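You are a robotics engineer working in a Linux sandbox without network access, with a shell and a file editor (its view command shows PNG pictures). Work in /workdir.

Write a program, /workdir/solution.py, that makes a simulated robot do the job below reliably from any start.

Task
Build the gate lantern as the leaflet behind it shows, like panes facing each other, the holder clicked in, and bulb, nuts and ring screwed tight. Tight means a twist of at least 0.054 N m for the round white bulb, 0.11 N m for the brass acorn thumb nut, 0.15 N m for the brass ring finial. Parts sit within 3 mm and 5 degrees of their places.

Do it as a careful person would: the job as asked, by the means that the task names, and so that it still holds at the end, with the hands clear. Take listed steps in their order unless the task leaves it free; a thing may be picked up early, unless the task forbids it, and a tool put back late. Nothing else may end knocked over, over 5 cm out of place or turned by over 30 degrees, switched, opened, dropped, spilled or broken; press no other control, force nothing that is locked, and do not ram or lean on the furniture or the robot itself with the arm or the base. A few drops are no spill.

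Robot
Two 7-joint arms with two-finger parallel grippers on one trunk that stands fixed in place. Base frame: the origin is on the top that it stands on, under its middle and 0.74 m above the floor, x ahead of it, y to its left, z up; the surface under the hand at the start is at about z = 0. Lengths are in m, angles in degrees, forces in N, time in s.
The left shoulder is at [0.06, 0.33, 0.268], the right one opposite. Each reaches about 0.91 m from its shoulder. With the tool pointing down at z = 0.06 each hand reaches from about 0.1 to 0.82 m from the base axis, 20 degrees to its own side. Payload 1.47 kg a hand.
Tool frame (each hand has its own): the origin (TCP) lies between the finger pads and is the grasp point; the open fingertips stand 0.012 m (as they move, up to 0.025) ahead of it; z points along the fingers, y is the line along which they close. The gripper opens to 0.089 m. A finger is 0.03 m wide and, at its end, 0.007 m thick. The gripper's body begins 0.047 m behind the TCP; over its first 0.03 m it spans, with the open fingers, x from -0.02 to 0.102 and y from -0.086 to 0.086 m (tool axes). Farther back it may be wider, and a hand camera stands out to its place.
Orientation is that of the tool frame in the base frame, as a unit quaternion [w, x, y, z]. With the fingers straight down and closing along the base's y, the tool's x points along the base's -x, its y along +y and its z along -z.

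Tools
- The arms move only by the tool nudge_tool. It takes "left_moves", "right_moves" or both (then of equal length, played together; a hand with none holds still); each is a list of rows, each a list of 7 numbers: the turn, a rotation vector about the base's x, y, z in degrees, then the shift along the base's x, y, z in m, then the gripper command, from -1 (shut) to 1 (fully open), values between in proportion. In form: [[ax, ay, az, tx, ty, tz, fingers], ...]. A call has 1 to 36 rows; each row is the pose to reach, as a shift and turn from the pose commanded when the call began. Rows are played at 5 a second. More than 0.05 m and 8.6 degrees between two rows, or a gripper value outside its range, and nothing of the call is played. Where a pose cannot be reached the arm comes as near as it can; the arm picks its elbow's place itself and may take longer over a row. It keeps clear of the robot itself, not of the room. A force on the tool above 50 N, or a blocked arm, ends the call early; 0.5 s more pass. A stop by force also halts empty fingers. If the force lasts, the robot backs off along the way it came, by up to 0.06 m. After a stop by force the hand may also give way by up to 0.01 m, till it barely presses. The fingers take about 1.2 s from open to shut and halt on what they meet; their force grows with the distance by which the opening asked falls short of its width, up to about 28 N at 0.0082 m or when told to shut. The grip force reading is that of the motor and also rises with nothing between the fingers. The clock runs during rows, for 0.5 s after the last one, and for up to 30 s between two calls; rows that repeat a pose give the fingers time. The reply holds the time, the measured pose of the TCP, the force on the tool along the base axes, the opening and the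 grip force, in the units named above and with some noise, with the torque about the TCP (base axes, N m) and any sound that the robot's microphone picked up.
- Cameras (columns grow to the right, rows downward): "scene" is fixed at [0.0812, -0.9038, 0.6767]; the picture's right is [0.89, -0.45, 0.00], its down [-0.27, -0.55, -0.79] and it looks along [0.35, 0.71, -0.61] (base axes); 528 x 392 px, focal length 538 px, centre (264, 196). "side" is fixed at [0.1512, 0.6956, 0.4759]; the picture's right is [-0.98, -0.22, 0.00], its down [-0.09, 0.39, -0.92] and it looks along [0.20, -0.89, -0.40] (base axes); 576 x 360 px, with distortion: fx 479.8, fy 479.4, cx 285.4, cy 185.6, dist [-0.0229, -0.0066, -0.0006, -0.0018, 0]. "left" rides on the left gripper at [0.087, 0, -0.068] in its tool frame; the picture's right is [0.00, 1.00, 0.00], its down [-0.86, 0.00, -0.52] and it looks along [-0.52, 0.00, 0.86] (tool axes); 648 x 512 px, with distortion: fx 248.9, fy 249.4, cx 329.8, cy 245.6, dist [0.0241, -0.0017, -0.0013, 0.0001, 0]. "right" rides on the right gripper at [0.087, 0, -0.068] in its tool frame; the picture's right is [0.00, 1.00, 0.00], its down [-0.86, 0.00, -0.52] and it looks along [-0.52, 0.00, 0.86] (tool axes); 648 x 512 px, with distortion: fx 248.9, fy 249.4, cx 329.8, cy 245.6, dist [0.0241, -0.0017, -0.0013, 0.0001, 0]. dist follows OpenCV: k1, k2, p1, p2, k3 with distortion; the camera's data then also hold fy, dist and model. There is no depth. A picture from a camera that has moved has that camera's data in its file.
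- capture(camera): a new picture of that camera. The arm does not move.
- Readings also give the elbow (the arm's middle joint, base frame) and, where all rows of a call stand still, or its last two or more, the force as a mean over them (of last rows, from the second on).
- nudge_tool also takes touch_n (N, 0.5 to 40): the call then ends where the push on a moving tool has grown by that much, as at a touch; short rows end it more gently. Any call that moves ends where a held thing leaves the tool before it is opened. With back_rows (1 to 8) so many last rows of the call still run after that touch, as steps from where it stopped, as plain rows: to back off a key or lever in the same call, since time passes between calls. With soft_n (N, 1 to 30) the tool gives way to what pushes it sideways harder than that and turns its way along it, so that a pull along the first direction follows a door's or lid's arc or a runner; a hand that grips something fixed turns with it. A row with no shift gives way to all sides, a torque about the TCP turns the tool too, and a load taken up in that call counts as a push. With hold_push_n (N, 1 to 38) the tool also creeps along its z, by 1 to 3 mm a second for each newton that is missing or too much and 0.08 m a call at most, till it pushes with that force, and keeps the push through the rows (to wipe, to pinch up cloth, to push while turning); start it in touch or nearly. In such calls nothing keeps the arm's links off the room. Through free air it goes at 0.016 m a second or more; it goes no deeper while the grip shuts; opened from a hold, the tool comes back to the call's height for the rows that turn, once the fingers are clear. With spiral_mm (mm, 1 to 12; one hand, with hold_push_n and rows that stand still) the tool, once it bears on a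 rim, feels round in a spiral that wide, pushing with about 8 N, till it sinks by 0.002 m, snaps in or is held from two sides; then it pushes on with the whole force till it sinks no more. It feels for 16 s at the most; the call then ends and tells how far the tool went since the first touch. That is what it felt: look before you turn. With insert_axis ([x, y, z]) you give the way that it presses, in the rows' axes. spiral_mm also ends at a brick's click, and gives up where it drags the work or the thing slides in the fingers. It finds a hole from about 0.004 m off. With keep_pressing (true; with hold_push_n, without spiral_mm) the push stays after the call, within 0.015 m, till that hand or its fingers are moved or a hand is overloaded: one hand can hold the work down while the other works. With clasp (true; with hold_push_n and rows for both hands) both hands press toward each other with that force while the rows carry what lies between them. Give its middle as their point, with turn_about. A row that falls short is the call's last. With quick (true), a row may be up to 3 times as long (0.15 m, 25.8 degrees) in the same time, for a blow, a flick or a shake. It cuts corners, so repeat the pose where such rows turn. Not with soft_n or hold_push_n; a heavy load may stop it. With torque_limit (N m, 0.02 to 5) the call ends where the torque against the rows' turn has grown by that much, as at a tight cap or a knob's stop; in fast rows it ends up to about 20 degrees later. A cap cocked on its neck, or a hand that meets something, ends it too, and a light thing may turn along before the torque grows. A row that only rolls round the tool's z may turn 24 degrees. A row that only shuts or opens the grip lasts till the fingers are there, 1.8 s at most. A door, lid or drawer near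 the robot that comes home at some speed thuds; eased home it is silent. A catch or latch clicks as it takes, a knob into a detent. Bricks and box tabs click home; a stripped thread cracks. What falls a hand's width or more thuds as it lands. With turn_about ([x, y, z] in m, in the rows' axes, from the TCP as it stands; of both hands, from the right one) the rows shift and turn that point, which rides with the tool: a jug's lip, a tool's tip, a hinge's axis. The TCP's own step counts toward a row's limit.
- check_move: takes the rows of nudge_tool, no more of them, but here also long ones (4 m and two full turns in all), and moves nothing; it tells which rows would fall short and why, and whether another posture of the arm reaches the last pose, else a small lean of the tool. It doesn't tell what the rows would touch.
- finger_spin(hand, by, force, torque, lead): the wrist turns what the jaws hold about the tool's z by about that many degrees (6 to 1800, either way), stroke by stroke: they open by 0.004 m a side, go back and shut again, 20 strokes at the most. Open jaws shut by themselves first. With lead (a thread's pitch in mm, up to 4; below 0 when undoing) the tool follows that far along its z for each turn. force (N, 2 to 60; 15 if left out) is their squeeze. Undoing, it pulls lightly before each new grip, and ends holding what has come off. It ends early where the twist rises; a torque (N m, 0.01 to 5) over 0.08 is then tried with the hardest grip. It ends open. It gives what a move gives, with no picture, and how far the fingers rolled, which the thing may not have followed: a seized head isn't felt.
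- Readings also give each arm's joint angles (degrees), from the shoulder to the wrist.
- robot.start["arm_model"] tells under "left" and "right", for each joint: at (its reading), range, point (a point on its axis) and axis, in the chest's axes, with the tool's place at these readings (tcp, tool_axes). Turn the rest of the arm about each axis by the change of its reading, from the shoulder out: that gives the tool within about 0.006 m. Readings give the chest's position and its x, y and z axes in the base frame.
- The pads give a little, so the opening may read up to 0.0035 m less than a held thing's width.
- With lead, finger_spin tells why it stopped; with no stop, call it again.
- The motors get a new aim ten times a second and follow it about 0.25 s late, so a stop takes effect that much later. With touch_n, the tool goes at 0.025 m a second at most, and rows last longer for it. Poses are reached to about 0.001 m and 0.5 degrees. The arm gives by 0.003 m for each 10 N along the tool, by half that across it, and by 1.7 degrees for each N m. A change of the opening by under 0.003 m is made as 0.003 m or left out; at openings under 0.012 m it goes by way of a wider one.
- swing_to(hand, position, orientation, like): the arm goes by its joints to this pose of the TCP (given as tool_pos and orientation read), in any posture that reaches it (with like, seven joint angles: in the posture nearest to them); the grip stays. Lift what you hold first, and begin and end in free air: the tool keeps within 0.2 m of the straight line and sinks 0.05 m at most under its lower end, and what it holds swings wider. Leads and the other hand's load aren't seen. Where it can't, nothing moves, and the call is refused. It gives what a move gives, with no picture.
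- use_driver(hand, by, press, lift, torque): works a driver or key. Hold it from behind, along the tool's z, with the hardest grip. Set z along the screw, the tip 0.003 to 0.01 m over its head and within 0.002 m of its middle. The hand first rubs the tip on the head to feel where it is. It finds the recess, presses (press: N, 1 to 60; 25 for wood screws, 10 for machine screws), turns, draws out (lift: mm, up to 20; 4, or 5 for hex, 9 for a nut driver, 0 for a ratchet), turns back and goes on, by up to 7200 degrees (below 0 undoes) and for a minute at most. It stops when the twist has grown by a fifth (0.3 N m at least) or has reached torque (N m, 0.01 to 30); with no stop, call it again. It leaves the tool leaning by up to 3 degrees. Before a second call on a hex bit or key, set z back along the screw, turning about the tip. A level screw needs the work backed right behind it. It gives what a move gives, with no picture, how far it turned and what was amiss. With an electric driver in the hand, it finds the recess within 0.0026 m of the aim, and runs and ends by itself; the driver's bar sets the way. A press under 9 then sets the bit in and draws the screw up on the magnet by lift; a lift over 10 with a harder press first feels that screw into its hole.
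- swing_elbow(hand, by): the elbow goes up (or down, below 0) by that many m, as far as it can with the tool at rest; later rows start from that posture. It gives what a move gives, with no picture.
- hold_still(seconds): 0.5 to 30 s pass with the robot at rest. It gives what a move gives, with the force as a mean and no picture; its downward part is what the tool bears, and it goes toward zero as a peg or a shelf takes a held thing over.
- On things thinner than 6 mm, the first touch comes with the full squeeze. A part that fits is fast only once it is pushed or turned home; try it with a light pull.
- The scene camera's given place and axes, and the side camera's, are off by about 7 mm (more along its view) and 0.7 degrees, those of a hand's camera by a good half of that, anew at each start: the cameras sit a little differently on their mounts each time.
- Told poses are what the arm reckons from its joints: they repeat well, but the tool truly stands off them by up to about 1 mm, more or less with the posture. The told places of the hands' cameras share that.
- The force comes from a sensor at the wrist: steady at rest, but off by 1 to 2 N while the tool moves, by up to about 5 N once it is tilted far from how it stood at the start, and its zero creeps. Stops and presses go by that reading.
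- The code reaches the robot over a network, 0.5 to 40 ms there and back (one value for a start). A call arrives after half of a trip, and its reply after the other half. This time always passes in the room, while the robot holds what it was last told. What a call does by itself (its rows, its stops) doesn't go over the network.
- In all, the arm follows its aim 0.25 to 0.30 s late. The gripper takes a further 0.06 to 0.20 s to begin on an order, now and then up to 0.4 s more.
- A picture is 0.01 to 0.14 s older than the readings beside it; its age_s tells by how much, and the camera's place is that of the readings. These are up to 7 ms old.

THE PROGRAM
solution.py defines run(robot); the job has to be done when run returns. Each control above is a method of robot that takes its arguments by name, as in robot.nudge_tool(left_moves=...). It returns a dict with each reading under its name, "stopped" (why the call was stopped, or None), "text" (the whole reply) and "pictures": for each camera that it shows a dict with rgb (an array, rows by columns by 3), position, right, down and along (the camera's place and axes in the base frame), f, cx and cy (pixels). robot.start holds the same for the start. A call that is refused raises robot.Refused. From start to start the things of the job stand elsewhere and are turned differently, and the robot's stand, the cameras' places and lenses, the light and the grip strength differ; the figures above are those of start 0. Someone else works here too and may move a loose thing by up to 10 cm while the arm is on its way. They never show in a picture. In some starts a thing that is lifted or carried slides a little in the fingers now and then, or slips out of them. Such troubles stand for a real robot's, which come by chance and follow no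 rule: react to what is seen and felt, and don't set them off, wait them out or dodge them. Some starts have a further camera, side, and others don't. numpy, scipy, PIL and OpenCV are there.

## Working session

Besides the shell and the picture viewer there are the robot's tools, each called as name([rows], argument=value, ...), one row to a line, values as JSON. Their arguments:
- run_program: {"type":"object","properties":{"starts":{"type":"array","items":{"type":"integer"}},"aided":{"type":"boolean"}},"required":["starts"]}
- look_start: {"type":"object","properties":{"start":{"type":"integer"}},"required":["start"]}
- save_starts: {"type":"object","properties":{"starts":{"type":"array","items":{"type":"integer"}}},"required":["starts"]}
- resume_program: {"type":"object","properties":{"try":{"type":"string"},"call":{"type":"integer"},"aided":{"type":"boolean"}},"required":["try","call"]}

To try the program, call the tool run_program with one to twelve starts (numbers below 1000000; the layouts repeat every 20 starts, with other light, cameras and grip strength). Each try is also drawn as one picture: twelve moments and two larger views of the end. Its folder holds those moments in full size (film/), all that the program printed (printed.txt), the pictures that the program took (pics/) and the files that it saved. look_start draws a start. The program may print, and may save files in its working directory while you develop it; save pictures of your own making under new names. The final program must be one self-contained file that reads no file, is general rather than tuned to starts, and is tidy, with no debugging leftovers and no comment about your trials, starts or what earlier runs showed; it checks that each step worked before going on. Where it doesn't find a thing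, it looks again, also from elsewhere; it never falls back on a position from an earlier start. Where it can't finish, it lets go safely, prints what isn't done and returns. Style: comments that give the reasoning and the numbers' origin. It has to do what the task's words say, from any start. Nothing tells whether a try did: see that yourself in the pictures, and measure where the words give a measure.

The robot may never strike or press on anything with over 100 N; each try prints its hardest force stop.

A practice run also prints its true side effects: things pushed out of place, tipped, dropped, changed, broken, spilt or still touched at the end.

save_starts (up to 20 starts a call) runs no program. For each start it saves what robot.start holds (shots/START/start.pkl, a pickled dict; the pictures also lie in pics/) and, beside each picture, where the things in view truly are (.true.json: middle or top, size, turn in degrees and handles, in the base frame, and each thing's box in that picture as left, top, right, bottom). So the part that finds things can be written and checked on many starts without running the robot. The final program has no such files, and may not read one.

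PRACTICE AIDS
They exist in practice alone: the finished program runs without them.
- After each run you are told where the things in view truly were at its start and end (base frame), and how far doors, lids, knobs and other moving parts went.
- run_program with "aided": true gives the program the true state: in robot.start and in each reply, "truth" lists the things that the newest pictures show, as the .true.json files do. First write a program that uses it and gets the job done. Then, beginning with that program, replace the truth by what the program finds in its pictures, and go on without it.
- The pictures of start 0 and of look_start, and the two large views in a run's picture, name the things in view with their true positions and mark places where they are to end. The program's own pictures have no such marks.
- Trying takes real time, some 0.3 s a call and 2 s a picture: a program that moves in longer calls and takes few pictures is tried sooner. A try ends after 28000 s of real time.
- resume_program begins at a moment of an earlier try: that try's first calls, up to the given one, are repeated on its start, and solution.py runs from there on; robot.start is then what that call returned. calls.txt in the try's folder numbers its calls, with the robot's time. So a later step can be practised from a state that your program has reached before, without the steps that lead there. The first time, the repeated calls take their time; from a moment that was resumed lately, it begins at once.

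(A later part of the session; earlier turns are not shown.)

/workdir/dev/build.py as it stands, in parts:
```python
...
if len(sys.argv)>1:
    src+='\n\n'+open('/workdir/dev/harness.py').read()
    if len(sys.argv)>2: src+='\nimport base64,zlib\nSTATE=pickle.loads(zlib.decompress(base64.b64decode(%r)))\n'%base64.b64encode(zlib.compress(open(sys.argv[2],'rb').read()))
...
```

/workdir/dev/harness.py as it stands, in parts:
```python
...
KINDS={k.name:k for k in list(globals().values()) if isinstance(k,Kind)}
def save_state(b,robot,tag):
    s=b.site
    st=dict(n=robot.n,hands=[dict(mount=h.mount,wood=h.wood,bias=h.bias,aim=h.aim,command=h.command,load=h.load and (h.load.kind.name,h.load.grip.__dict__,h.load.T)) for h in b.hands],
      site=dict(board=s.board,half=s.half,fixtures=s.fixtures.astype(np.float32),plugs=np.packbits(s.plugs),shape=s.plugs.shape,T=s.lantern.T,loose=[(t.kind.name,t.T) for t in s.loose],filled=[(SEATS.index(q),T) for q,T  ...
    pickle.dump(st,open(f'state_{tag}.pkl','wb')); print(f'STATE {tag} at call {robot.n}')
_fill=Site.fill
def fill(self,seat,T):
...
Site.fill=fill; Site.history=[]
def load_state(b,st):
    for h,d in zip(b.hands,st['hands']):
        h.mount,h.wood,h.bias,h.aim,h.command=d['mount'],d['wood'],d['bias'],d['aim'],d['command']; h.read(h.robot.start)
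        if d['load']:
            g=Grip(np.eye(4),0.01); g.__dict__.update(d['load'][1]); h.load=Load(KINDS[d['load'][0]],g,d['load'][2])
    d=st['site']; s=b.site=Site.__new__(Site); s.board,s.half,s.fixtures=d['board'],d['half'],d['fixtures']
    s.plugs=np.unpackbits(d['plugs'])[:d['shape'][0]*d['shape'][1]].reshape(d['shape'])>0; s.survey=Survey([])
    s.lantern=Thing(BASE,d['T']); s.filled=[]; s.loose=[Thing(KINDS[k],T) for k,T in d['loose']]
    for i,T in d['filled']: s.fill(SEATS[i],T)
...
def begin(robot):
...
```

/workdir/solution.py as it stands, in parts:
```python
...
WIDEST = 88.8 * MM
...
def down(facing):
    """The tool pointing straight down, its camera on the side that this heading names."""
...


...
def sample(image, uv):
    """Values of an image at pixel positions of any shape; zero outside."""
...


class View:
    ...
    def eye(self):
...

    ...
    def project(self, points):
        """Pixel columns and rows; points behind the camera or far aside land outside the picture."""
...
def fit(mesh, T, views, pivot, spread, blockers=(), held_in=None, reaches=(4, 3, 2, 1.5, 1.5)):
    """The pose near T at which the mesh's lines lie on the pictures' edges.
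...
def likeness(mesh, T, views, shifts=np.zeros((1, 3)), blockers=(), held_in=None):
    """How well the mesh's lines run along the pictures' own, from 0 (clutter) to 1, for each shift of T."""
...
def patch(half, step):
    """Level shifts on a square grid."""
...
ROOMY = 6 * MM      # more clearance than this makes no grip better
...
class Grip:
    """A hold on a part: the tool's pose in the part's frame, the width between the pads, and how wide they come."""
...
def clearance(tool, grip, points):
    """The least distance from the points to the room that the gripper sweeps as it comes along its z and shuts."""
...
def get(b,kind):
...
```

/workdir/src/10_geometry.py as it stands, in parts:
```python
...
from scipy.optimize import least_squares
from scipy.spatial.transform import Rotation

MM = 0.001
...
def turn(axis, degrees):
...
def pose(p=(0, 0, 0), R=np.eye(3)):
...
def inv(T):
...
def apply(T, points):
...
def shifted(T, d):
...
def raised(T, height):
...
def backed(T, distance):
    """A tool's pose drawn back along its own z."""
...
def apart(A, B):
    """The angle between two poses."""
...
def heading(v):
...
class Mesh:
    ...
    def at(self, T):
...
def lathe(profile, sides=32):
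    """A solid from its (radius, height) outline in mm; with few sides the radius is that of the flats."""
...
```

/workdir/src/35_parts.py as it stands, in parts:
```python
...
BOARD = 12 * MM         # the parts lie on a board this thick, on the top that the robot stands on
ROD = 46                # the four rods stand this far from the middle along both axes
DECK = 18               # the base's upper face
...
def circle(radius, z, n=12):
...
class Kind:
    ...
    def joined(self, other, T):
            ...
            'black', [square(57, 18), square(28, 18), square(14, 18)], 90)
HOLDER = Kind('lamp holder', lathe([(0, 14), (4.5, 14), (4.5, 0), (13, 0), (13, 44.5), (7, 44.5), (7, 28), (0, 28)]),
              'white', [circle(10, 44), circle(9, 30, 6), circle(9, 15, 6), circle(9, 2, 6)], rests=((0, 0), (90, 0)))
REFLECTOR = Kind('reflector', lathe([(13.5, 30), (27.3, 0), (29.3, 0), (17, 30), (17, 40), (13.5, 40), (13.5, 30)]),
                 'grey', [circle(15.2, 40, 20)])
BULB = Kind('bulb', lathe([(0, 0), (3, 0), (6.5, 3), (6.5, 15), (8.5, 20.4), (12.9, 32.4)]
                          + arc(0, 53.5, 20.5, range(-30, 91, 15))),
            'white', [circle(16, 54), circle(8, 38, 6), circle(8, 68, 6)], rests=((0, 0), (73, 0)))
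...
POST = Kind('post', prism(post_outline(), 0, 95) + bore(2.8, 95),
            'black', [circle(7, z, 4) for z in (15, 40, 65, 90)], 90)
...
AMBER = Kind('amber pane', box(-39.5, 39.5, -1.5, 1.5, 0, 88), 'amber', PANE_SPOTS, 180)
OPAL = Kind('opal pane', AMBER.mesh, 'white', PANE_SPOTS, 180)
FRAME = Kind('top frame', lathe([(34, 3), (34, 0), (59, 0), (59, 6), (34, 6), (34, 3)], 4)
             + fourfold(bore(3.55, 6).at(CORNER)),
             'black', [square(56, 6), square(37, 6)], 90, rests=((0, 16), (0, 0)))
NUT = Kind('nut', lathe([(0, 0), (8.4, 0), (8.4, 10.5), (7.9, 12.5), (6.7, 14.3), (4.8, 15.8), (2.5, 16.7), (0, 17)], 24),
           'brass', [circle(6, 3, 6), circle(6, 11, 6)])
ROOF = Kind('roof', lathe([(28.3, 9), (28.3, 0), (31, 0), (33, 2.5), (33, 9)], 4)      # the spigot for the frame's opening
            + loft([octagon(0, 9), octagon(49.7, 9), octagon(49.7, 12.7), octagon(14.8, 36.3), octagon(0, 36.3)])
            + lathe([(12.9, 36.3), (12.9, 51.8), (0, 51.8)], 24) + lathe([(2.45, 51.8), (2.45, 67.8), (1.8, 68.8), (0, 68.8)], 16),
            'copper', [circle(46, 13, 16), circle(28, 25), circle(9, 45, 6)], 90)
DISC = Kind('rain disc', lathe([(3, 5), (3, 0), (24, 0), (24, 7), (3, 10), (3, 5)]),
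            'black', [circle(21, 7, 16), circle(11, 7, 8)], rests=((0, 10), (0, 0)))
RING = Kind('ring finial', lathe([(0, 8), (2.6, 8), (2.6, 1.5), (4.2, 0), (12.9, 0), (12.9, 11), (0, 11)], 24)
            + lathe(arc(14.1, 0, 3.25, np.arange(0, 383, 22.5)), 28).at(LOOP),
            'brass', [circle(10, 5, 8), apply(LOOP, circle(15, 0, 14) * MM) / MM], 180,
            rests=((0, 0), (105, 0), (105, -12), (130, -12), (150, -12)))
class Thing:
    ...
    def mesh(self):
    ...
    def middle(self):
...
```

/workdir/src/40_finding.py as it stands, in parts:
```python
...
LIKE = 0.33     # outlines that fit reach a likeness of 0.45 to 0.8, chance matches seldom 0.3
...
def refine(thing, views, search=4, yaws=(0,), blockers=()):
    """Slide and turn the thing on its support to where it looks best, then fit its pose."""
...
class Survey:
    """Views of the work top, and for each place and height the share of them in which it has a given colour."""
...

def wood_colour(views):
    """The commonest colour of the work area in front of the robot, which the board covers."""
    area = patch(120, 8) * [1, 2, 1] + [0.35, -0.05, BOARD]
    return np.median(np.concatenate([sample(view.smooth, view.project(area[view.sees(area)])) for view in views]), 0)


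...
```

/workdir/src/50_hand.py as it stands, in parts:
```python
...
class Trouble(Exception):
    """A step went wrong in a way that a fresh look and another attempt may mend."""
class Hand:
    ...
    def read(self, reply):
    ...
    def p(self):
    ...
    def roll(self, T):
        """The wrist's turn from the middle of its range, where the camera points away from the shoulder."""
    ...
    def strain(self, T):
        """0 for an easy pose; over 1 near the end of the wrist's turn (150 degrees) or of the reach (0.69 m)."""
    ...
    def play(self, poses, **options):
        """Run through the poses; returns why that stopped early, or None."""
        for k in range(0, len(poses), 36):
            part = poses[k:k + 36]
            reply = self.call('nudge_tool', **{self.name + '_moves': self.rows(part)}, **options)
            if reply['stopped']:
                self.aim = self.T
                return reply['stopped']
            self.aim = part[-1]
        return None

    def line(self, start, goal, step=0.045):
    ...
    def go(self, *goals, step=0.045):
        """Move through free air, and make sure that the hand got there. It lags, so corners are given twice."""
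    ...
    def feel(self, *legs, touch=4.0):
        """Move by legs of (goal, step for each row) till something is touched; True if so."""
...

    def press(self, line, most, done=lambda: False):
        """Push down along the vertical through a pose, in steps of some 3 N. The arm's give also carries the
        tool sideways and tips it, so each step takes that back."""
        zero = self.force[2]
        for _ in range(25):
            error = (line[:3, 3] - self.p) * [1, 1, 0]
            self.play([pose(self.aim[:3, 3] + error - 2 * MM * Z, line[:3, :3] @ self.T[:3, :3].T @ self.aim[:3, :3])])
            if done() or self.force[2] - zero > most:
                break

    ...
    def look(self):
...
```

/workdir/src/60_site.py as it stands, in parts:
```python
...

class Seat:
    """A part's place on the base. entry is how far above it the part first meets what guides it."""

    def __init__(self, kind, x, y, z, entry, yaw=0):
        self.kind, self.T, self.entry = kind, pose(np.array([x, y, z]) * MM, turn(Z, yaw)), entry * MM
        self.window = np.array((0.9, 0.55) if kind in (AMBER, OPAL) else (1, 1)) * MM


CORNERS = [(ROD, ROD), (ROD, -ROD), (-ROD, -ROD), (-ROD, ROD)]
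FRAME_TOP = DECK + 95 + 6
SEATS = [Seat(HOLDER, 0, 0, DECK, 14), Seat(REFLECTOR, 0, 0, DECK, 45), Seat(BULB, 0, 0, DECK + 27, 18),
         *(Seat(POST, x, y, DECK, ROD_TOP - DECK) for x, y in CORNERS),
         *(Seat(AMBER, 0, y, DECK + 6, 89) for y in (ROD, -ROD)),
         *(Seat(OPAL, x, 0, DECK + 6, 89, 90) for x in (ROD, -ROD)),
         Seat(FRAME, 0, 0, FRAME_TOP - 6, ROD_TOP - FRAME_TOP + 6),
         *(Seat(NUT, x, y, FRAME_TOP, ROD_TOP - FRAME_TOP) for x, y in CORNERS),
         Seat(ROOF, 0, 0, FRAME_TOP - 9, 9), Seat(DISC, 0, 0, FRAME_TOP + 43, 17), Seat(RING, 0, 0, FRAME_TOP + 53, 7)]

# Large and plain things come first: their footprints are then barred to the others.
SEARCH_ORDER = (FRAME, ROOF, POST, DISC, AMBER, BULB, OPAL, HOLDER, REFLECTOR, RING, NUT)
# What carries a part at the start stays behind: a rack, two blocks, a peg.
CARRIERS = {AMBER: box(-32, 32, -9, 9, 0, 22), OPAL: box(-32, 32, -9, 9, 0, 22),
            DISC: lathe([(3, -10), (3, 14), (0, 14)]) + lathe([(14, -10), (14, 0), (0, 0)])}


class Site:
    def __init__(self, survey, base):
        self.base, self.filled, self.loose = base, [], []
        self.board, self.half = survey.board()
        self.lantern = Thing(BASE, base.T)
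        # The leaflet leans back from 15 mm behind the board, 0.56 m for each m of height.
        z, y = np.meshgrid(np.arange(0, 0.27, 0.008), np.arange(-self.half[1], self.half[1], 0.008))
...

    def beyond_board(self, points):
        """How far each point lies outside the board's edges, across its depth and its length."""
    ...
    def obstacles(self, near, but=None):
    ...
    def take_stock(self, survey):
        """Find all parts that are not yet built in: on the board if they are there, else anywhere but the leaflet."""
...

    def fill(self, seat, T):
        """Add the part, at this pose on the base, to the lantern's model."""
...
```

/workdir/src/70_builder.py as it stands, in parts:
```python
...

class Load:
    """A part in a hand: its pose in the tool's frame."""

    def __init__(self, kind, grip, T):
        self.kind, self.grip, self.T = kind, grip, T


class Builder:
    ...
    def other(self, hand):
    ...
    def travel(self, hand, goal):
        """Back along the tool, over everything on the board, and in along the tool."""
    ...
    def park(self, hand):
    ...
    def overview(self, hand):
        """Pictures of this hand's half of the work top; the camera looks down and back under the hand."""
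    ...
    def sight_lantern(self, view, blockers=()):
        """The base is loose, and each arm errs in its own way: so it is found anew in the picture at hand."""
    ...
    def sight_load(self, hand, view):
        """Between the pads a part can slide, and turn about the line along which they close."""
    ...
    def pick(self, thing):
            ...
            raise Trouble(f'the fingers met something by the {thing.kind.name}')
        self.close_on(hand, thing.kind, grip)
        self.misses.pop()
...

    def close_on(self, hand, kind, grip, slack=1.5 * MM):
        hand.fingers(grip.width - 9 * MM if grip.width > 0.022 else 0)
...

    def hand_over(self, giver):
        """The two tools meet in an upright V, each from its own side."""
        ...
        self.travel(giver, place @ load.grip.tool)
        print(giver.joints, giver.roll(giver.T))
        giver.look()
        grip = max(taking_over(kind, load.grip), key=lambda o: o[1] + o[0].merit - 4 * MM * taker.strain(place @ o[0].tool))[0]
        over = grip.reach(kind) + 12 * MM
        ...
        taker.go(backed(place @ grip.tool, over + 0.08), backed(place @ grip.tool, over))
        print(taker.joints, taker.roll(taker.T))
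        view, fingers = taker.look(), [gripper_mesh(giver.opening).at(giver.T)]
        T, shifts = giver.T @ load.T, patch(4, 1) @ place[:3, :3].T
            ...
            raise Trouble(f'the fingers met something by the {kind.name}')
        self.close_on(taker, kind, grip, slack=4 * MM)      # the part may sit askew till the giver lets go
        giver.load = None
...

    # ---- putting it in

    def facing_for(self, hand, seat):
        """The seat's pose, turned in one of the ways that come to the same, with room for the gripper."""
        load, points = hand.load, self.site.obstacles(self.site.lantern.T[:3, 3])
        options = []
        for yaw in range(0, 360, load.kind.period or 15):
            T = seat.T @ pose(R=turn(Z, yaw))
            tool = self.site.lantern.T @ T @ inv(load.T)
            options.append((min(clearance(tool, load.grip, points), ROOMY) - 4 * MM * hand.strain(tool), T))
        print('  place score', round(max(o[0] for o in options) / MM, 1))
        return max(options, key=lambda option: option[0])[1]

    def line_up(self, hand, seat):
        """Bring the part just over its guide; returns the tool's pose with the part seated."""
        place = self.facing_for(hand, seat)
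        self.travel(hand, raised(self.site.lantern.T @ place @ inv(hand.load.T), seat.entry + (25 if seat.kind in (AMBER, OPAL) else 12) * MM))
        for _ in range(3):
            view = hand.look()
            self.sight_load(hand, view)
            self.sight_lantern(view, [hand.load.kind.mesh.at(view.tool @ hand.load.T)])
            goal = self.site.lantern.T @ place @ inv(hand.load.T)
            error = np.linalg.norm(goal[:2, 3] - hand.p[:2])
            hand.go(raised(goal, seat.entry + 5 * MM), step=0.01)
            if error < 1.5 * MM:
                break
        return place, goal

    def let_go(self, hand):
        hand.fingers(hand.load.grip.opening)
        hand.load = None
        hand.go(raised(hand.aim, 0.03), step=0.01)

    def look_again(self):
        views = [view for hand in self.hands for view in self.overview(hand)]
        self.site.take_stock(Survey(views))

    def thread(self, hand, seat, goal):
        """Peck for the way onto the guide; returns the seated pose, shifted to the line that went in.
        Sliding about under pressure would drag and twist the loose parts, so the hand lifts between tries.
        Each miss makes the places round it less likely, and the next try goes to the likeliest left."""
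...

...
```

```bash
cd /workdir; python3 - <<'EOF'
s=open('src/35_parts.py').read()
s=s.replace("lathe([(0, 14), (4.5, 14), (4.5, 0), (13, 0), (13, 44.5), (7, 44.5), (7, 28), (0, 28)]),\n              'white'","lathe([(0, 14), (6, 14), (6, 0), (13, 0), (13, 44.5), (7.2, 44.5), (7.2, 28), (0, 28)]),\n              'white'")
open('src/35_parts.py','w').write(s)

s=open('src/50_hand.py').read()
s=s.replace('''            if reply['stopped']:
                self.aim = self.T
                return reply['stopped']
            self.aim = part[-1]
        return None
''','''            self.aim = self.T if reply['stopped'] else part[-1]
            self.check_load()
            if reply['stopped']:
                return reply['stopped']
        return None

    def check_load(self):
        load = self.load
        if load and self.opening < max(load.grip.width - 4.5 * MM, 0.4 * load.grip.width):
            self.load = None
            raise Trouble(f'the {load.kind.name} slipped out of the fingers')
''')
a=s.index("    def press"); b=s.index("    def look")
s=s[:a]+'''    def press(self, line, most=30):
        """Push down along the vertical through a pose, some 3 N more at each step, till a catch is heard.
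        The arm's give also carries the tool sideways and tips it, so each step takes that back."""
        zero, clicked = self.force[2], False
        for _ in range(20):
            error = (line[:3, 3] - self.p) * [1, 1, 0]
            self.play([pose(self.aim[:3, 3] + error - 2 * MM * Z, line[:3, :3] @ self.T[:3, :3].T @ self.aim[:3, :3])])
            if clicked or self.force[2] - zero > most:
                break
            clicked = 'snap' in self.reply['text'] or 'click' in self.reply['text']
        self.play([raised(line, self.p[2] - line[2, 3])] * 2)

    def fingers(self, opening):
        self.command = opening
        self.play([self.aim])

    def squeeze(self, width):
        """The fingers give their whole force when asked for 9 mm less than the width."""
        self.fingers(width - 9 * MM if width > 22 * MM else 0)

'''+s[b:]
open('src/50_hand.py','w').write(s)

s=open('src/60_site.py').read()
a=s.index("class Seat"); b=s.index("# Large and plain")
s=s[:a]+'''class Seat:
    """A part's place on the base (mm). At entry above it the part first meets its guide; at caught it is on it.
    window is how far off it may be there and still go on; centre names a part with play that it sits on."""

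    def __init__(self, kind, x, y, z, entry, caught, yaw=0, window=(1, 1), centre=None):
        self.kind, self.T, self.centre = kind, pose(np.array([x, y, z]) * MM, turn(Z, yaw)), centre
        self.entry, self.caught, self.window = entry * MM, caught * MM, np.array(window) * MM


CORNERS = [(ROD, ROD), (ROD, -ROD), (-ROD, -ROD), (-ROD, ROD)]
FRAME_TOP = DECK + 95 + 6
# In the leaflet's order.
SEATS = [Seat(HOLDER, 0, 0, DECK, 14, 10.5),
         Seat(REFLECTOR, 0, 0, DECK, 45, 8, window=(1.5, 1.5)),
         Seat(BULB, 0, 0, DECK + 27, 18, 11),
         *(Seat(POST, x, y, DECK, 110, 105) for x, y in CORNERS),
         *(Seat(AMBER, 0, y, DECK + 6, 89, 85, 0, (0.9, 0.55)) for y in (ROD, -ROD)),
         *(Seat(OPAL, x, 0, DECK + 6, 89, 85, 90, (0.9, 0.55)) for x in (ROD, -ROD)),
         Seat(FRAME, 0, 0, FRAME_TOP - 6, 15, 11),
         *(Seat(NUT, x, y, FRAME_TOP, 9, 6.4, window=(0.7, 0.7)) for x, y in CORNERS),
         Seat(ROOF, 0, 0, FRAME_TOP - 9, 9, 4, window=(1.5, 1.5), centre=FRAME),
         Seat(DISC, 0, 0, FRAME_TOP + 43, 17, 12, centre=ROOF),
         Seat(RING, 0, 0, FRAME_TOP + 53, 7, 5.5, window=(0.7, 0.7), centre=ROOF)]
# Each thread's pitch, and the twist to stop at: 1.4 times what the task calls tight.
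THREADS = {BULB: (2.7 * MM, 0.076), NUT: (0.8 * MM, 0.154), RING: (0.8 * MM, 0.21)}

'''+s[b:]
s=s.replace('''            DISC: lathe([(3, -10), (3, 14), (0, 14)]) + lathe([(14, -10), (14, 0), (0, 0)])}''','''            POST: lathe([(2, 0), (2, 35), (0, 35)], 8), FRAME: lathe([(57, -16), (57, -6), (36, -6), (36, -16)], 4),
            DISC: lathe([(3, -10), (3, 14), (0, 14)]) + lathe([(14, -10), (14, 0), (0, 0)])}''')
s=s.replace("self.base, self.filled, self.loose = base, [], []","self.filled, self.loose = {}, []")
a=s.index("    def fill")
s=s[:a]+'''    def free_spot(self, kind, near):
        """The nearest place on the board where a part can be stood with room for the fingers."""
        places = patch(200, 10) + [*near[:2], BOARD]
        places = places[self.beyond_board(places).max(1) < -kind.radius - 10 * MM]
        room = cKDTree(np.concatenate([self.fixtures, self.lantern.skin] + [t.skin for t in self.loose])[:, :2]).query(places[:, :2])[0]
        return places[(np.minimum(room, kind.radius + 0.035) - 0.05 * np.linalg.norm(places - near, axis=1)).argmax()]

    def place(self, seat):
        """The seat's pose on the base, shifted with the part that it sits on."""
        return shifted(seat.T, sum((T[:3, 3] * [1, 1, 0] for other, T in self.filled.items() if other.kind is seat.centre), 0))

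    def fill(self, seat, T):
        """Add the part, at this pose on the base, to the lantern's model."""
        self.filled[seat] = T
        self.lantern = Thing(self.lantern.kind.joined(seat.kind, T), self.lantern.T)
'''
open('src/60_site.py','w').write(s)
s=open('src/10_geometry.py').read()
s=s.replace("from scipy.spatial.transform","from scipy.spatial import cKDTree\nfrom scipy.spatial.transform")
open('src/10_geometry.py','w').write(s)

s=open('src/40_finding.py').read()
s=s.replace('''def wood_colour''','''def mouth(view, T):
    """The radius of the dark opening in the face at the origin of T, from the mean light on circles round it."""
    radii = np.arange(4, 11, 0.25)
    light = np.array([sample(view.smooth, view.project(apply(T, circle(r, 0, 36) * MM))).mean() for r in radii])
    return radii[-1] - 0.25 * np.clip((light - light[0]) / max(light[-1] - light[0], 1), 0, 1).sum()


def wood_colour''')
open('src/40_finding.py','w').write(s)

s=open('src/70_builder.py').read()
s=s.replace('''    """A part in a hand: its pose in the tool's frame."""

    def __init__(self, kind, grip, T):
        self.kind, self.grip, self.T = kind, grip, T
''','''    """A part in a hand: its pose in the tool's frame, and the pose in which it can be put back."""

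    def __init__(self, kind, grip, home):
        self.kind, self.grip, self.T, self.home = kind, grip, inv(grip.tool), home
''')
s=s.replace("self.close_on(hand, thing.kind, grip)","self.close_on(hand, Load(thing.kind, grip, thing.T))")
a=s.index("    def close_on"); b=s.index("    def hand_over")
s=s[:a]+'''    def close_on(self, hand, load, slack=1.5 * MM):
        hand.squeeze(load.grip.width)
        if not max(load.grip.width - 4 * MM, 1 * MM) < hand.opening < load.grip.width + slack:
            raise Trouble(f'the fingers did not close on the {load.kind.name}')
        hand.load = load

    def vantage(self, hand, point, facing):
        """Go as low over a point as there is room for, and take a picture."""
        T, fingers = pose(point + 0.05 * Z, down(facing)), Grip(np.eye(4), 0.04)
        while clearance(T, fingers, self.site.obstacles(point)) < 9 * MM:
            T = raised(T, 5 * MM)
        self.park(self.other(hand))
        hand.command = fingers.opening
        self.travel(hand, T)
        return hand.look()

    def tell_ends(self, holder):
        """A lying holder's ends are alike but for their bores: the bulb's is 1.1 mm wider in radius than the stub's."""
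        end_for_end = pose(Z * HOLDER.height, turn(Y, 180))
        lead = 0
        for aside in (0, 30, -30):
            for _ in range(2):
                facing = heading(-holder.T[:3, 2]) + aside
                hand = min(self.hands, key=lambda hand: hand.strain(pose(holder.middle, down(facing))))
                view = self.vantage(hand, holder.middle, facing)
                seen = refine(holder, [view], 5, (-4, -2, 0, 2, 4))
                print('  mouth', mouth(view, seen.T), seen.merit)
                if seen.merit < LIKE:
                    raise Trouble('the lamp holder is not where it was')
                holder.T, lead = seen.T @ end_for_end, mouth(view, seen.T) - lead
            if abs(lead) > 0.6:
                break
        if lead < 0:
            holder.T = holder.T @ end_for_end

    def fetch(self, kind):
        """Returns the hand that holds a part of this kind the way that it is to be put in."""
        things = [thing for thing in self.site.loose if thing.kind is kind]
        if not things:
            raise Trouble(f'no {kind.name} is in sight')
        thing = max(things, key=lambda thing: min(thing.merit, 0.5) - 0.1 * thing.middle[0])
        if kind is HOLDER and not thing.upright:
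            self.tell_ends(thing)
        hand = self.pick(thing)
        return hand if thing.upright else self.hand_over(hand)

'''+s[b:]
s=s.replace("self.close_on(taker, kind, grip, slack=4 * MM)","self.close_on(taker, Load(kind, grip, None), slack=4 * MM)")
s=s.replace("        print(giver.joints, giver.roll(giver.T))\n        giver.look()\n","        self.sight_load(giver, giver.look())\n").replace("        print(taker.joints, taker.roll(taker.T))\n","")
a=s.index("    # ---- putting it in")
s=s[:a]+'''    # ---- putting it in

    def facing_for(self, hand, seat):
        """The seat's pose, turned in one of the ways that come to the same, with room for the gripper.
        A thread begins with the wrist wound back as far as it goes."""
        load, points = hand.load, self.site.obstacles(self.site.lantern.T[:3, 3])
        options = []
        for yaw in range(0, 360, 5 if load.kind in THREADS else load.kind.period or 15):
            T = self.site.place(seat) @ pose(R=turn(Z, yaw))
            tool = self.site.lantern.T @ T @ inv(load.T)
            if load.kind in THREADS:
                options.append((-abs(hand.roll(tool) - STROKE), T))
            else:
                options.append((min(clearance(tool, load.grip, points), ROOMY) - 4 * MM * hand.strain(tool), T))
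        print('  place score', round(max(o[0] for o in options) / MM, 1))
        return max(options, key=lambda option: option[0])[1]

    def line_up(self, hand, seat):
        """Bring the part just over its guide; returns its place on the base and the tool's pose with it seated."""
        place = self.facing_for(hand, seat)
        clear = (25 if seat.kind in (AMBER, OPAL) else 12) * MM
        self.travel(hand, raised(self.site.lantern.T @ place @ inv(hand.load.T), seat.entry + clear))
        for _ in range(3):
            view = hand.look()
            self.sight_load(hand, view)
            self.sight_lantern(view, [hand.load.kind.mesh.at(view.tool @ hand.load.T)])
            goal = self.site.lantern.T @ place @ inv(hand.load.T)
            error = np.linalg.norm(goal[:2, 3] - hand.p[:2])
            hand.go(raised(goal, seat.entry + 5 * MM), step=0.01)
            if error < 1.5 * MM:
                break
        return place, goal

    def peck(self, hand, seat, goal):
        """Peck for the way onto the guide; returns the seated pose, shifted to the line that went in.
        Sliding about under pressure would drag and twist the loose parts, so the hand lifts between tries.
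        Each miss makes the places round it less likely, and the next try goes to the likeliest left."""
        places = patch(4, 0.25)
        gap = (places[:, None] - places)[..., :2] / seat.window
        catches = np.exp(-(gap * gap).sum(2) ** 2)
        belief = (1 + ((places[:, :2] / (1.6 * MM, 1 * MM)) ** 2).sum(1)) ** -2
        for attempt in range(20):
            line = shifted(goal, goal[:3, :3] @ places[(catches @ belief).argmax()])
            if attempt:
                hand.go(raised(hand.aim, 3 * MM), raised(line, hand.aim[2, 3] + 3 * MM - line[2, 3]))
            hand.feel((raised(line, seat.caught - 3 * MM), 1 * MM if seat.entry - seat.caught < 0.01 else 2.5 * MM), touch=3)
            here = goal[:3, :3].T @ (hand.p - goal[:3, 3]) * [1, 1, 0]
            print('  peck', (here[:2] / MM).round(1), 'short', round((hand.p[2] - goal[2, 3]) / MM, 1), 'entry', seat.entry / MM)
            if hand.p[2] - goal[2, 3] < seat.caught:
                return shifted(goal, goal[:3, :3] @ here)
            belief *= 1 - 0.85 * catches[np.linalg.norm(places - here, axis=1).argmin()]
        raise Trouble(f'the {seat.kind.name} found no way in')

    def slide_home(self, hand, line):
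        """Along the guide till the part stops, easing off sideways where it binds."""
        short = hand.p[2] - line[2, 3]
        for _ in range(4):
            legs = [(raised(line, 8 * MM), 5 * MM)] if short > 12 * MM else []
            hand.feel(*legs, (raised(line, -6 * MM), 1.5 * MM), touch=6)
            before, short = short, hand.p[2] - line[2, 3]
            print('  short', round(short / MM, 1), hand.force, hand.moment, ((hand.p - line[:3, 3]) / MM).round(1))
            if short < 1.5 * MM or before - short < 0.7 * MM:
                break
            line = shifted(line, hand.force * [1, 1, 0] * 0.15 * MM)        # the arm gives 0.15 mm for each N

    def screw_down(self, hand, seat, place, line):
        """Turn the part down its thread, stroke by stroke, till it takes the twist asked for.
        The hand stops some 0.3 s late, so it turns slowly where the seat may be near."""
        load, (pitch, twist) = hand.load, THREADS[seat.kind]
        hand.feel((raised(line, -2 * MM), 1 * MM), touch=3)
        height = hand.p[2] - line[2, 3]
        axis = pose((self.site.lantern.T @ place)[:3, 3])

        def stroke(angle, step, push):
            angles = np.arange(step, angle + 0.1, step)
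            facing = heading(hand.T[:3, 0])
            stop = hand.play([raised(axis @ pose(R=turn(Z, -a)) @ inv(axis) @ hand.aim, -push - pitch * a / 360) for a in angles], torque_limit=twist)
            turned = (facing - heading(hand.T[:3, 0]) + 20) % 360 - 20
            print('  stroke', round(turned), round((hand.p[2] - line[2, 3]) / MM, 1), round(height / MM, 1), hand.moment, bool(stop))
            return turned, stop

        turned, stop = stroke(hand.roll(hand.T) + STROKE, 8, 1.5 * MM)
        for _ in range(16):
            height -= pitch * turned / 360
            back = STROKE - hand.roll(hand.T)
            if back > 2 * STROKE - 40:
                self.regrip(hand, load, raised(axis, max(height, 0)), back - back % (load.kind.period or 1))
            turned, stop = stroke(hand.roll(hand.T) + STROKE, 12 if height > 1.2 * pitch + 0.7 * MM else 6, 0)
            if stop and height < 2.5 * MM + pitch * turned / 360:
                return
        raise Trouble(f'the {load.kind.name} does not come tight')

    def regrip(self, hand, load, foot, back):
        """Open, roll the wrist back on the thread's axis and take hold again. Rows that only roll may be 24 degrees."""
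        hand.load, hand.command = None, (2 * RING.radius if load.kind is RING else load.grip.width) + 9 * MM
        T = pose(foot[:3, 3] + Z * load.grip.tool[2, 3], down(heading(hand.T[:3, 0])))
        angles = np.linspace(0, back, int(back / 23.5) + 2)
        if hand.play([raised(hand.aim, 0)] + [T @ pose(R=turn(Z, -a)) for a in angles]):
            raise Trouble(f'the fingers met something by the {load.kind.name}')
        self.close_on(hand, load, slack=3 * MM)

    def let_go(self, hand):
        opening, hand.load = hand.load.grip.opening, None
        hand.fingers(opening)
        hand.go(raised(hand.aim, 0.03), step=0.01)

    def confirm(self, hand, seat, place):
        """See that the part is in its place, and add it to the lantern's model as it sits there."""
        kind, lantern = seat.kind, self.site.lantern
        hand.fingers(max(hand.command, 0.05))
        view = hand.look()
        self.sight_lantern(view, [kind.mesh.at(lantern.T @ place)])
        T = lantern.T @ place
        T = fit(kind.mesh, T, [view], T, (1, 1, 0.7, 0.2, 0.2, 2 if kind.period else 0.01), [lantern.mesh], reaches=(3, 2, 1.5, 1.5))
        merit = likeness(kind.mesh, T, [view], blockers=[lantern.mesh])[0]
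        seen = inv(lantern.T) @ T
        print('  CONFIRM', kind.name, ((seen - seat.T)[:3, 3] / MM).round(1), round(apart(seen, place), 1), round(merit, 2))
        self.site.fill(seat, pose([*seen[:2, 3], place[2, 3]], turn(Z, heading(seen[:3, 0]))))

    def fit_part(self, seat):
        hand = self.fetch(seat.kind)
        place, goal = self.line_up(hand, seat)
        line = self.peck(hand, seat, goal)
        if seat.kind in THREADS:
            self.screw_down(hand, seat, place, line)
        else:
            self.slide_home(hand, line)
            if seat.kind is HOLDER:
                hand.press(line)
            if hand.p[2] - line[2, 3] > 2.5 * MM:
                raise Trouble(f'the {seat.kind.name} does not go home')
        place = place @ pose(R=turn(Z, heading(hand.T[:3, 0]) - heading(goal[:3, 0])))
        self.let_go(hand)
        self.confirm(hand, seat, place)

    # ---- when something goes wrong

    def put_back(self, hand):
        load = hand.load
        home = load.home
        if home is None or load.kind in (POST, DISC) and Thing(load.kind, home).upright:
            near = hand.p if home is None else home[:3, 3]
            home = pose(self.site.free_spot(load.kind, near), turn(Z, heading((down(0) @ load.T[:3, :3])[:, 0])))
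        goal = home @ inv(load.T)
        hand.go(raised(hand.aim, 0.02), step=0.005)
        self.travel(hand, raised(goal, 0.035))
        hand.feel((raised(goal, -8 * MM), 2 * MM))
        self.let_go(hand)

    def clear_hands(self):
        """Empty hands back off first: one may be round the part that the other holds."""
        for hand in sorted(self.hands, key=lambda hand: hand.load is not None):
            hand.aim = hand.T
            if hand.load:
                self.put_back(hand)
            elif hand.p[2] < 0.29:
                hand.fingers(min(max(hand.command, hand.opening + 8 * MM, 14 * MM), WIDEST))
                hand.go(backed(hand.aim, 0.03), step=0.01)
            self.park(hand)

    def look_again(self):
        views = [view for hand in self.hands for view in self.overview(hand)]
        self.site.take_stock(Survey(views))

    def persist(self, step, *arguments):
        """Try a step; after trouble, clear the hands, see how things stand now, and try again."""
        for attempt in range(5):
            try:
                if attempt:
                    self.clear_hands()
                    if self.site:
                        self.look_again()
                return step(*arguments)
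            except Trouble as trouble:
                print(f'Trouble: {trouble}.')
        raise Trouble('five attempts at one step failed')


def run(robot):
    builder = Builder(robot)
    try:
        builder.persist(builder.get_bearings)
        for seat in SEATS:
            builder.persist(builder.fit_part, seat)
        print('The lantern is built.')
    except Trouble as trouble:
        done = builder.site.filled if builder.site else ()
        print(f'Giving up, as {trouble}. Not fitted:', ', '.join(seat.kind.name for seat in SEATS if seat not in done))
    try:
        builder.clear_hands()
    except Trouble as trouble:
        print(f'The hands could not be cleared: {trouble}.')
'''
s=s.replace("class Load:","STROKE = 145       # the wrist turns this far to either side while screwing; its joint ends at 175 degrees\n\n\nclass Load:")
open('src/70_builder.py','w').write(s)

s=open('dev/harness.py').read()
s=s.replace("load=h.load and (h.load.kind.name,h.load.grip.__dict__,h.load.T))","load=h.load and (h.load.kind.name,h.load.grip.__dict__,h.load.T,h.load.home))")
s=s.replace("h.load=Load(KINDS[d['load'][0]],g,d['load'][2])","h.load=Load(KINDS[d['load'][0]],g,(d['load']+(None,))[3]); h.load.T=d['load'][2]")
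s=s.replace("s.filled=[];","s.filled={};").replace("for q,T in s.history]","for q,T in s.filled.items()]")
a=s.index("_fill=Site.fill"); b=s.index("def load_state")
s=s[:a]+s[b:]
s=s.replace("Site.fill","Site.fill")
s+='''
def instrument(b,robot):
    _fit,_fetch=b.fit_part,b.fetch
    def fit_part(seat):
        i=SEATS.index(seat); save_state(b,robot,f'{i}_{robot.n}'); print('== SEAT',i,seat.kind.name); return _fit(seat)
    b.fit_part=fit_part
_run=run
'''
open('dev/harness.py','w').write(s)
EOF
cat > dev/r2.py <<'EOF'
def run(robot):
    robot,b=begin(robot); instrument(b,robot)
    def yaws(hand):
        r=robot.capture(camera=hand.name); print('TRUTH',[(t['name'][:12],t['centre'],t['yaw']) for t in r.get('truth',[]) if t['centre'][2]>0.1 and ('nut' in t['name'] or 'ring' in t['name'] or 'roof' in t['name'] or 'disc' in t['name'])])
    b.site.loose=[t for t in b.site.loose if t.kind is not ROOF]+[Thing(ROOF,pose([0.47,-0.22,0.012]))]
    _let=b.let_go
    def ladder(hand):
        load=hand.load
        if load.kind in THREADS:
            axis=pose(hand.p*[1,1,0]+Z*(hand.T@load.T)[2,3])
            for lim,step in ((0.12,2),(0.16,2),(0.16,4),(0.2,4),(0.25,4),(0.32,4)):
                back=STROKE-hand.roll(hand.T); b.regrip(hand,load,axis,back-back%(load.kind.period or 1)); yaws(hand)
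                r0=hand.roll(hand.T); stop=hand.play([hand.aim@pose(R=turn(Z,step*i)) for i in range(1,13)],torque_limit=lim); print('LADDER',lim,step,round(r0-hand.roll(hand.T),1),hand.moment,stop)
        _let(hand); yaws(hand)
    b.let_go=ladder
    b.persist(b.fit_part,SEATS[13]); b.let_go=_let
    for i in (15,16,17): b.persist(b.fit_part,SEATS[i])
    b.let_go=ladder
    b.persist(b.fit_part,SEATS[18])
EOF
python3 dev/build.py dev/r2.py runs/018_start9/state_14_done.pkl; python3 -c "
import numpy as np
exec(open('solution.py').read()); print(RING.radius, RING.height)"
```

```text
0.01729536740582832 0.044595367405828326
```

resume_program(try="018_start9", call=364, aided=true)

```text
start 9: the program crashed; ended at 1534 s after 314 calls; force stops 0; side effects: la roof is still touched; picture: runs/023_start9/film.png
truly, at the start (base frame, m): silver cone reflector middle [0.347, 0.06, 0.032], turned -76.0 degrees; grooved corner post middle [0.255, 0.155, 0.06], turned -90.0 degrees; amber pane middle [0.255, 0.245, 0.056], turned -90.0 degrees; grooved corner post middle [0.325, 0.155, 0.06], turned -90.0 degrees; opal pane middle [0.325, 0.245, 0.056], turned -90.0 degrees; grooved corner post middle [0.395, 0.155, 0.06], turned -90.0 degrees; amber pane middle [0.395, 0.245, 0.056], turned -90.0 degrees; grooved corner post middle [0.465, 0.155, 0.06], turned -90.0 degrees; opal pane middle [0.465, 0.245, 0.056], turned -90.0 degrees; square top frame middle [0.345, -0.22, 0.031], turned -90.0 degrees; copper lantern roof middle [0.47, -0.22, 0.047], turned -90.0 degrees; black rain disc middle [0.34, -0.345, 0.027], turned -90.0 degrees; ivory lamp holder middle [0.255, 0.07, 0.035], turned -90.0 degrees; round white bulb middle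 [0.415, 0.075, 0.049], turned -90.0 degrees; brass acorn thumb nut middle [0.245, -0.18, 0.021], turned -90.0 degrees; brass acorn thumb nut middle [0.245, -0.235, 0.021], turned -90.0 degrees
truly, at the end (base frame, m): silver cone reflector middle [0.35, -0.056, 0.05], turned -88.0 degrees; grooved corner post middle [0.303, -0.1, 0.077], turned 179.0 degrees; grooved corner post middle [0.303, -0.009, 0.077], turned 179.0 degrees; opal pane middle [0.302, -0.054, 0.08], turned -90.0 degrees; grooved corner post middle [0.395, -0.102, 0.077], turned -93.0 degrees; amber pane middle [0.348, -0.101, 0.08], turned -1.0 degrees; grooved corner post middle [0.396, -0.01, 0.077], turned 179.0 degrees; opal pane middle [0.395, -0.057, 0.08], turned -90.0 degrees; square top frame middle [0.35, -0.056, 0.128], turned -91.0 degrees; copper lantern roof middle [0.352, -0.056, 0.165], turned -91.0 degrees; black rain disc middle [0.34, -0.345, 0.027], turned -90.0 degrees; ivory lamp holder middle [0.349, -0.055, 0.053], turned -127.0 degrees; round white bulb middle [0.349, -0.056, 0.094], turned -89.0 degrees; brass acorn thumb nut middle [0.303, -0.101, 0.14], turned 74.0 degrees; brass acorn thumb nut middle [0.396, -0.01, 0.14], turned 74.0 degrees; brass acorn thumb nut middle [0.395, -0.102, 0.14], turned 53.0 degrees
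.0 w=26.0/20.3 stopped in row 5: TOUCH
  peck [-2.2 -2.1] short 9.6 entry 9.0
   [665] t=1514.0 nudge r 3  p=[348.0, -57.5, 197.3] F=[0.1, 0.5, -1.5] Mz=-0.01 w=26.0/20.7 
   [666] t=1516.1 nudge r 12 {'touch_n': 3} p=[348.8, -56.8, 193.7] F=[0.5, 0.6, -0.2] Mz=0.0 w=26.0/21.0 stopped in row 8: TOUCH
  peck [-0.2  1.7] short 8.2 entry 9.0
   [667] t=1517.2 nudge r 3  p=[345.2, -55.5, 196.4] F=[0.2, 0.4, -1.5] Mz=0.0 w=26.0/19.9 
   [668] t=1519.0 nudge r 11 {'touch_n': 3} p=[345.7, -55.5, 194.3] F=[0.2, 0.7, -1.4] Mz=0.01 w=26.0/20.5 stopped in row 6: TOUCH
  peck [-3.3  0.4] short 8.8 entry 9.0
   [669] t=1520.1 nudge r 3  p=[348.1, -52.8, 197.1] F=[0.1, 0.4, -1.7] Mz=0.01 w=26.0/19.9 
   [670] t=1521.6 nudge r 11 {'touch_n': 3} p=[348.3, -52.4, 195.3] F=[0.1, 0.4, -1.3] Mz=0.0 w=26.0/20.9 stopped in row 5: TOUCH
  peck [-0.8 -2.7] short 9.8 entry 9.0
   [671] t=1522.8 nudge r 3  p=[351.8, -58.0, 198.3] F=[0.1, 0.4, -1.2] Mz=0.0 w=26.0/20.1 
   [672] t=1524.9 nudge r 12 {'touch_n': 3} p=[351.5, -57.8, 194.5] F=[0.2, 0.6, -1.5] Mz=0.0 w=26.0/20.2 stopped in row 8: TOUCH
  peck [2.5 2.6] short 9.0 entry 9.0
   [673] t=1526.1 nudge r 3  p=[347.9, -57.2, 197.5] F=[0.1, 0.4, -1.5] Mz=0.01 w=26.0/20.9 
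   [674] t=1528.0 nudge r 12 {'touch_n': 3} p=[348.1, -57.1, 193.9] F=[0.6, 1.1, -0.4] Mz=-0.01 w=26.0/20.1 stopped in row 7: TOUCH
  peck [-0.9  2. ] short 8.4 entry 9.0
   [675] t=1529.2 nudge r 3  p=[351.2, -53.1, 196.6] F=[0.2, 0.6, -1.2] Mz=0.0 w=26.0/20.8 
   [676] t=1530.7 nudge r 11 {'touch_n': 3} p=[351.0, -53.2, 194.4] F=[0.4, 0.2, -1.4] Mz=0.0 w=26.0/20.4 stopped in row 5: TOUCH
  peck [ 1.9 -2. ] short 8.9 entry 9.0
   [677] t=1531.8 nudge r 3  p=[352.3, -55.9, 197.9] F=[0.4, 0.3, -1.3] Mz=-0.01 w=26.0/20.6 
   [678] t=1533.6 nudge r 11 {'touch_n': 3} p=[351.8, -55.7, 194.0] F=[0.1, 0.5, -1.4] Mz=0.0 w=26.0/20.6 stopped in row 6: TOUCH
  peck [2.8 0.5] short 8.5 entry 9.0
Trouble: the roof found no way in.
Traceback (most recent call last):
  File "solution.py", line 1485, in run
    for i in (15,16,17): b.persist(b.fit_part,SEATS[i])
                         ~~~~~~~~~^^^^^^^^^^^^^^^^^^^^^
  File "solution.py", line 1395, in persist
    raise Trouble('five attempts at one step failed')
<run_path>.Trouble: five attempts at one step failed
```

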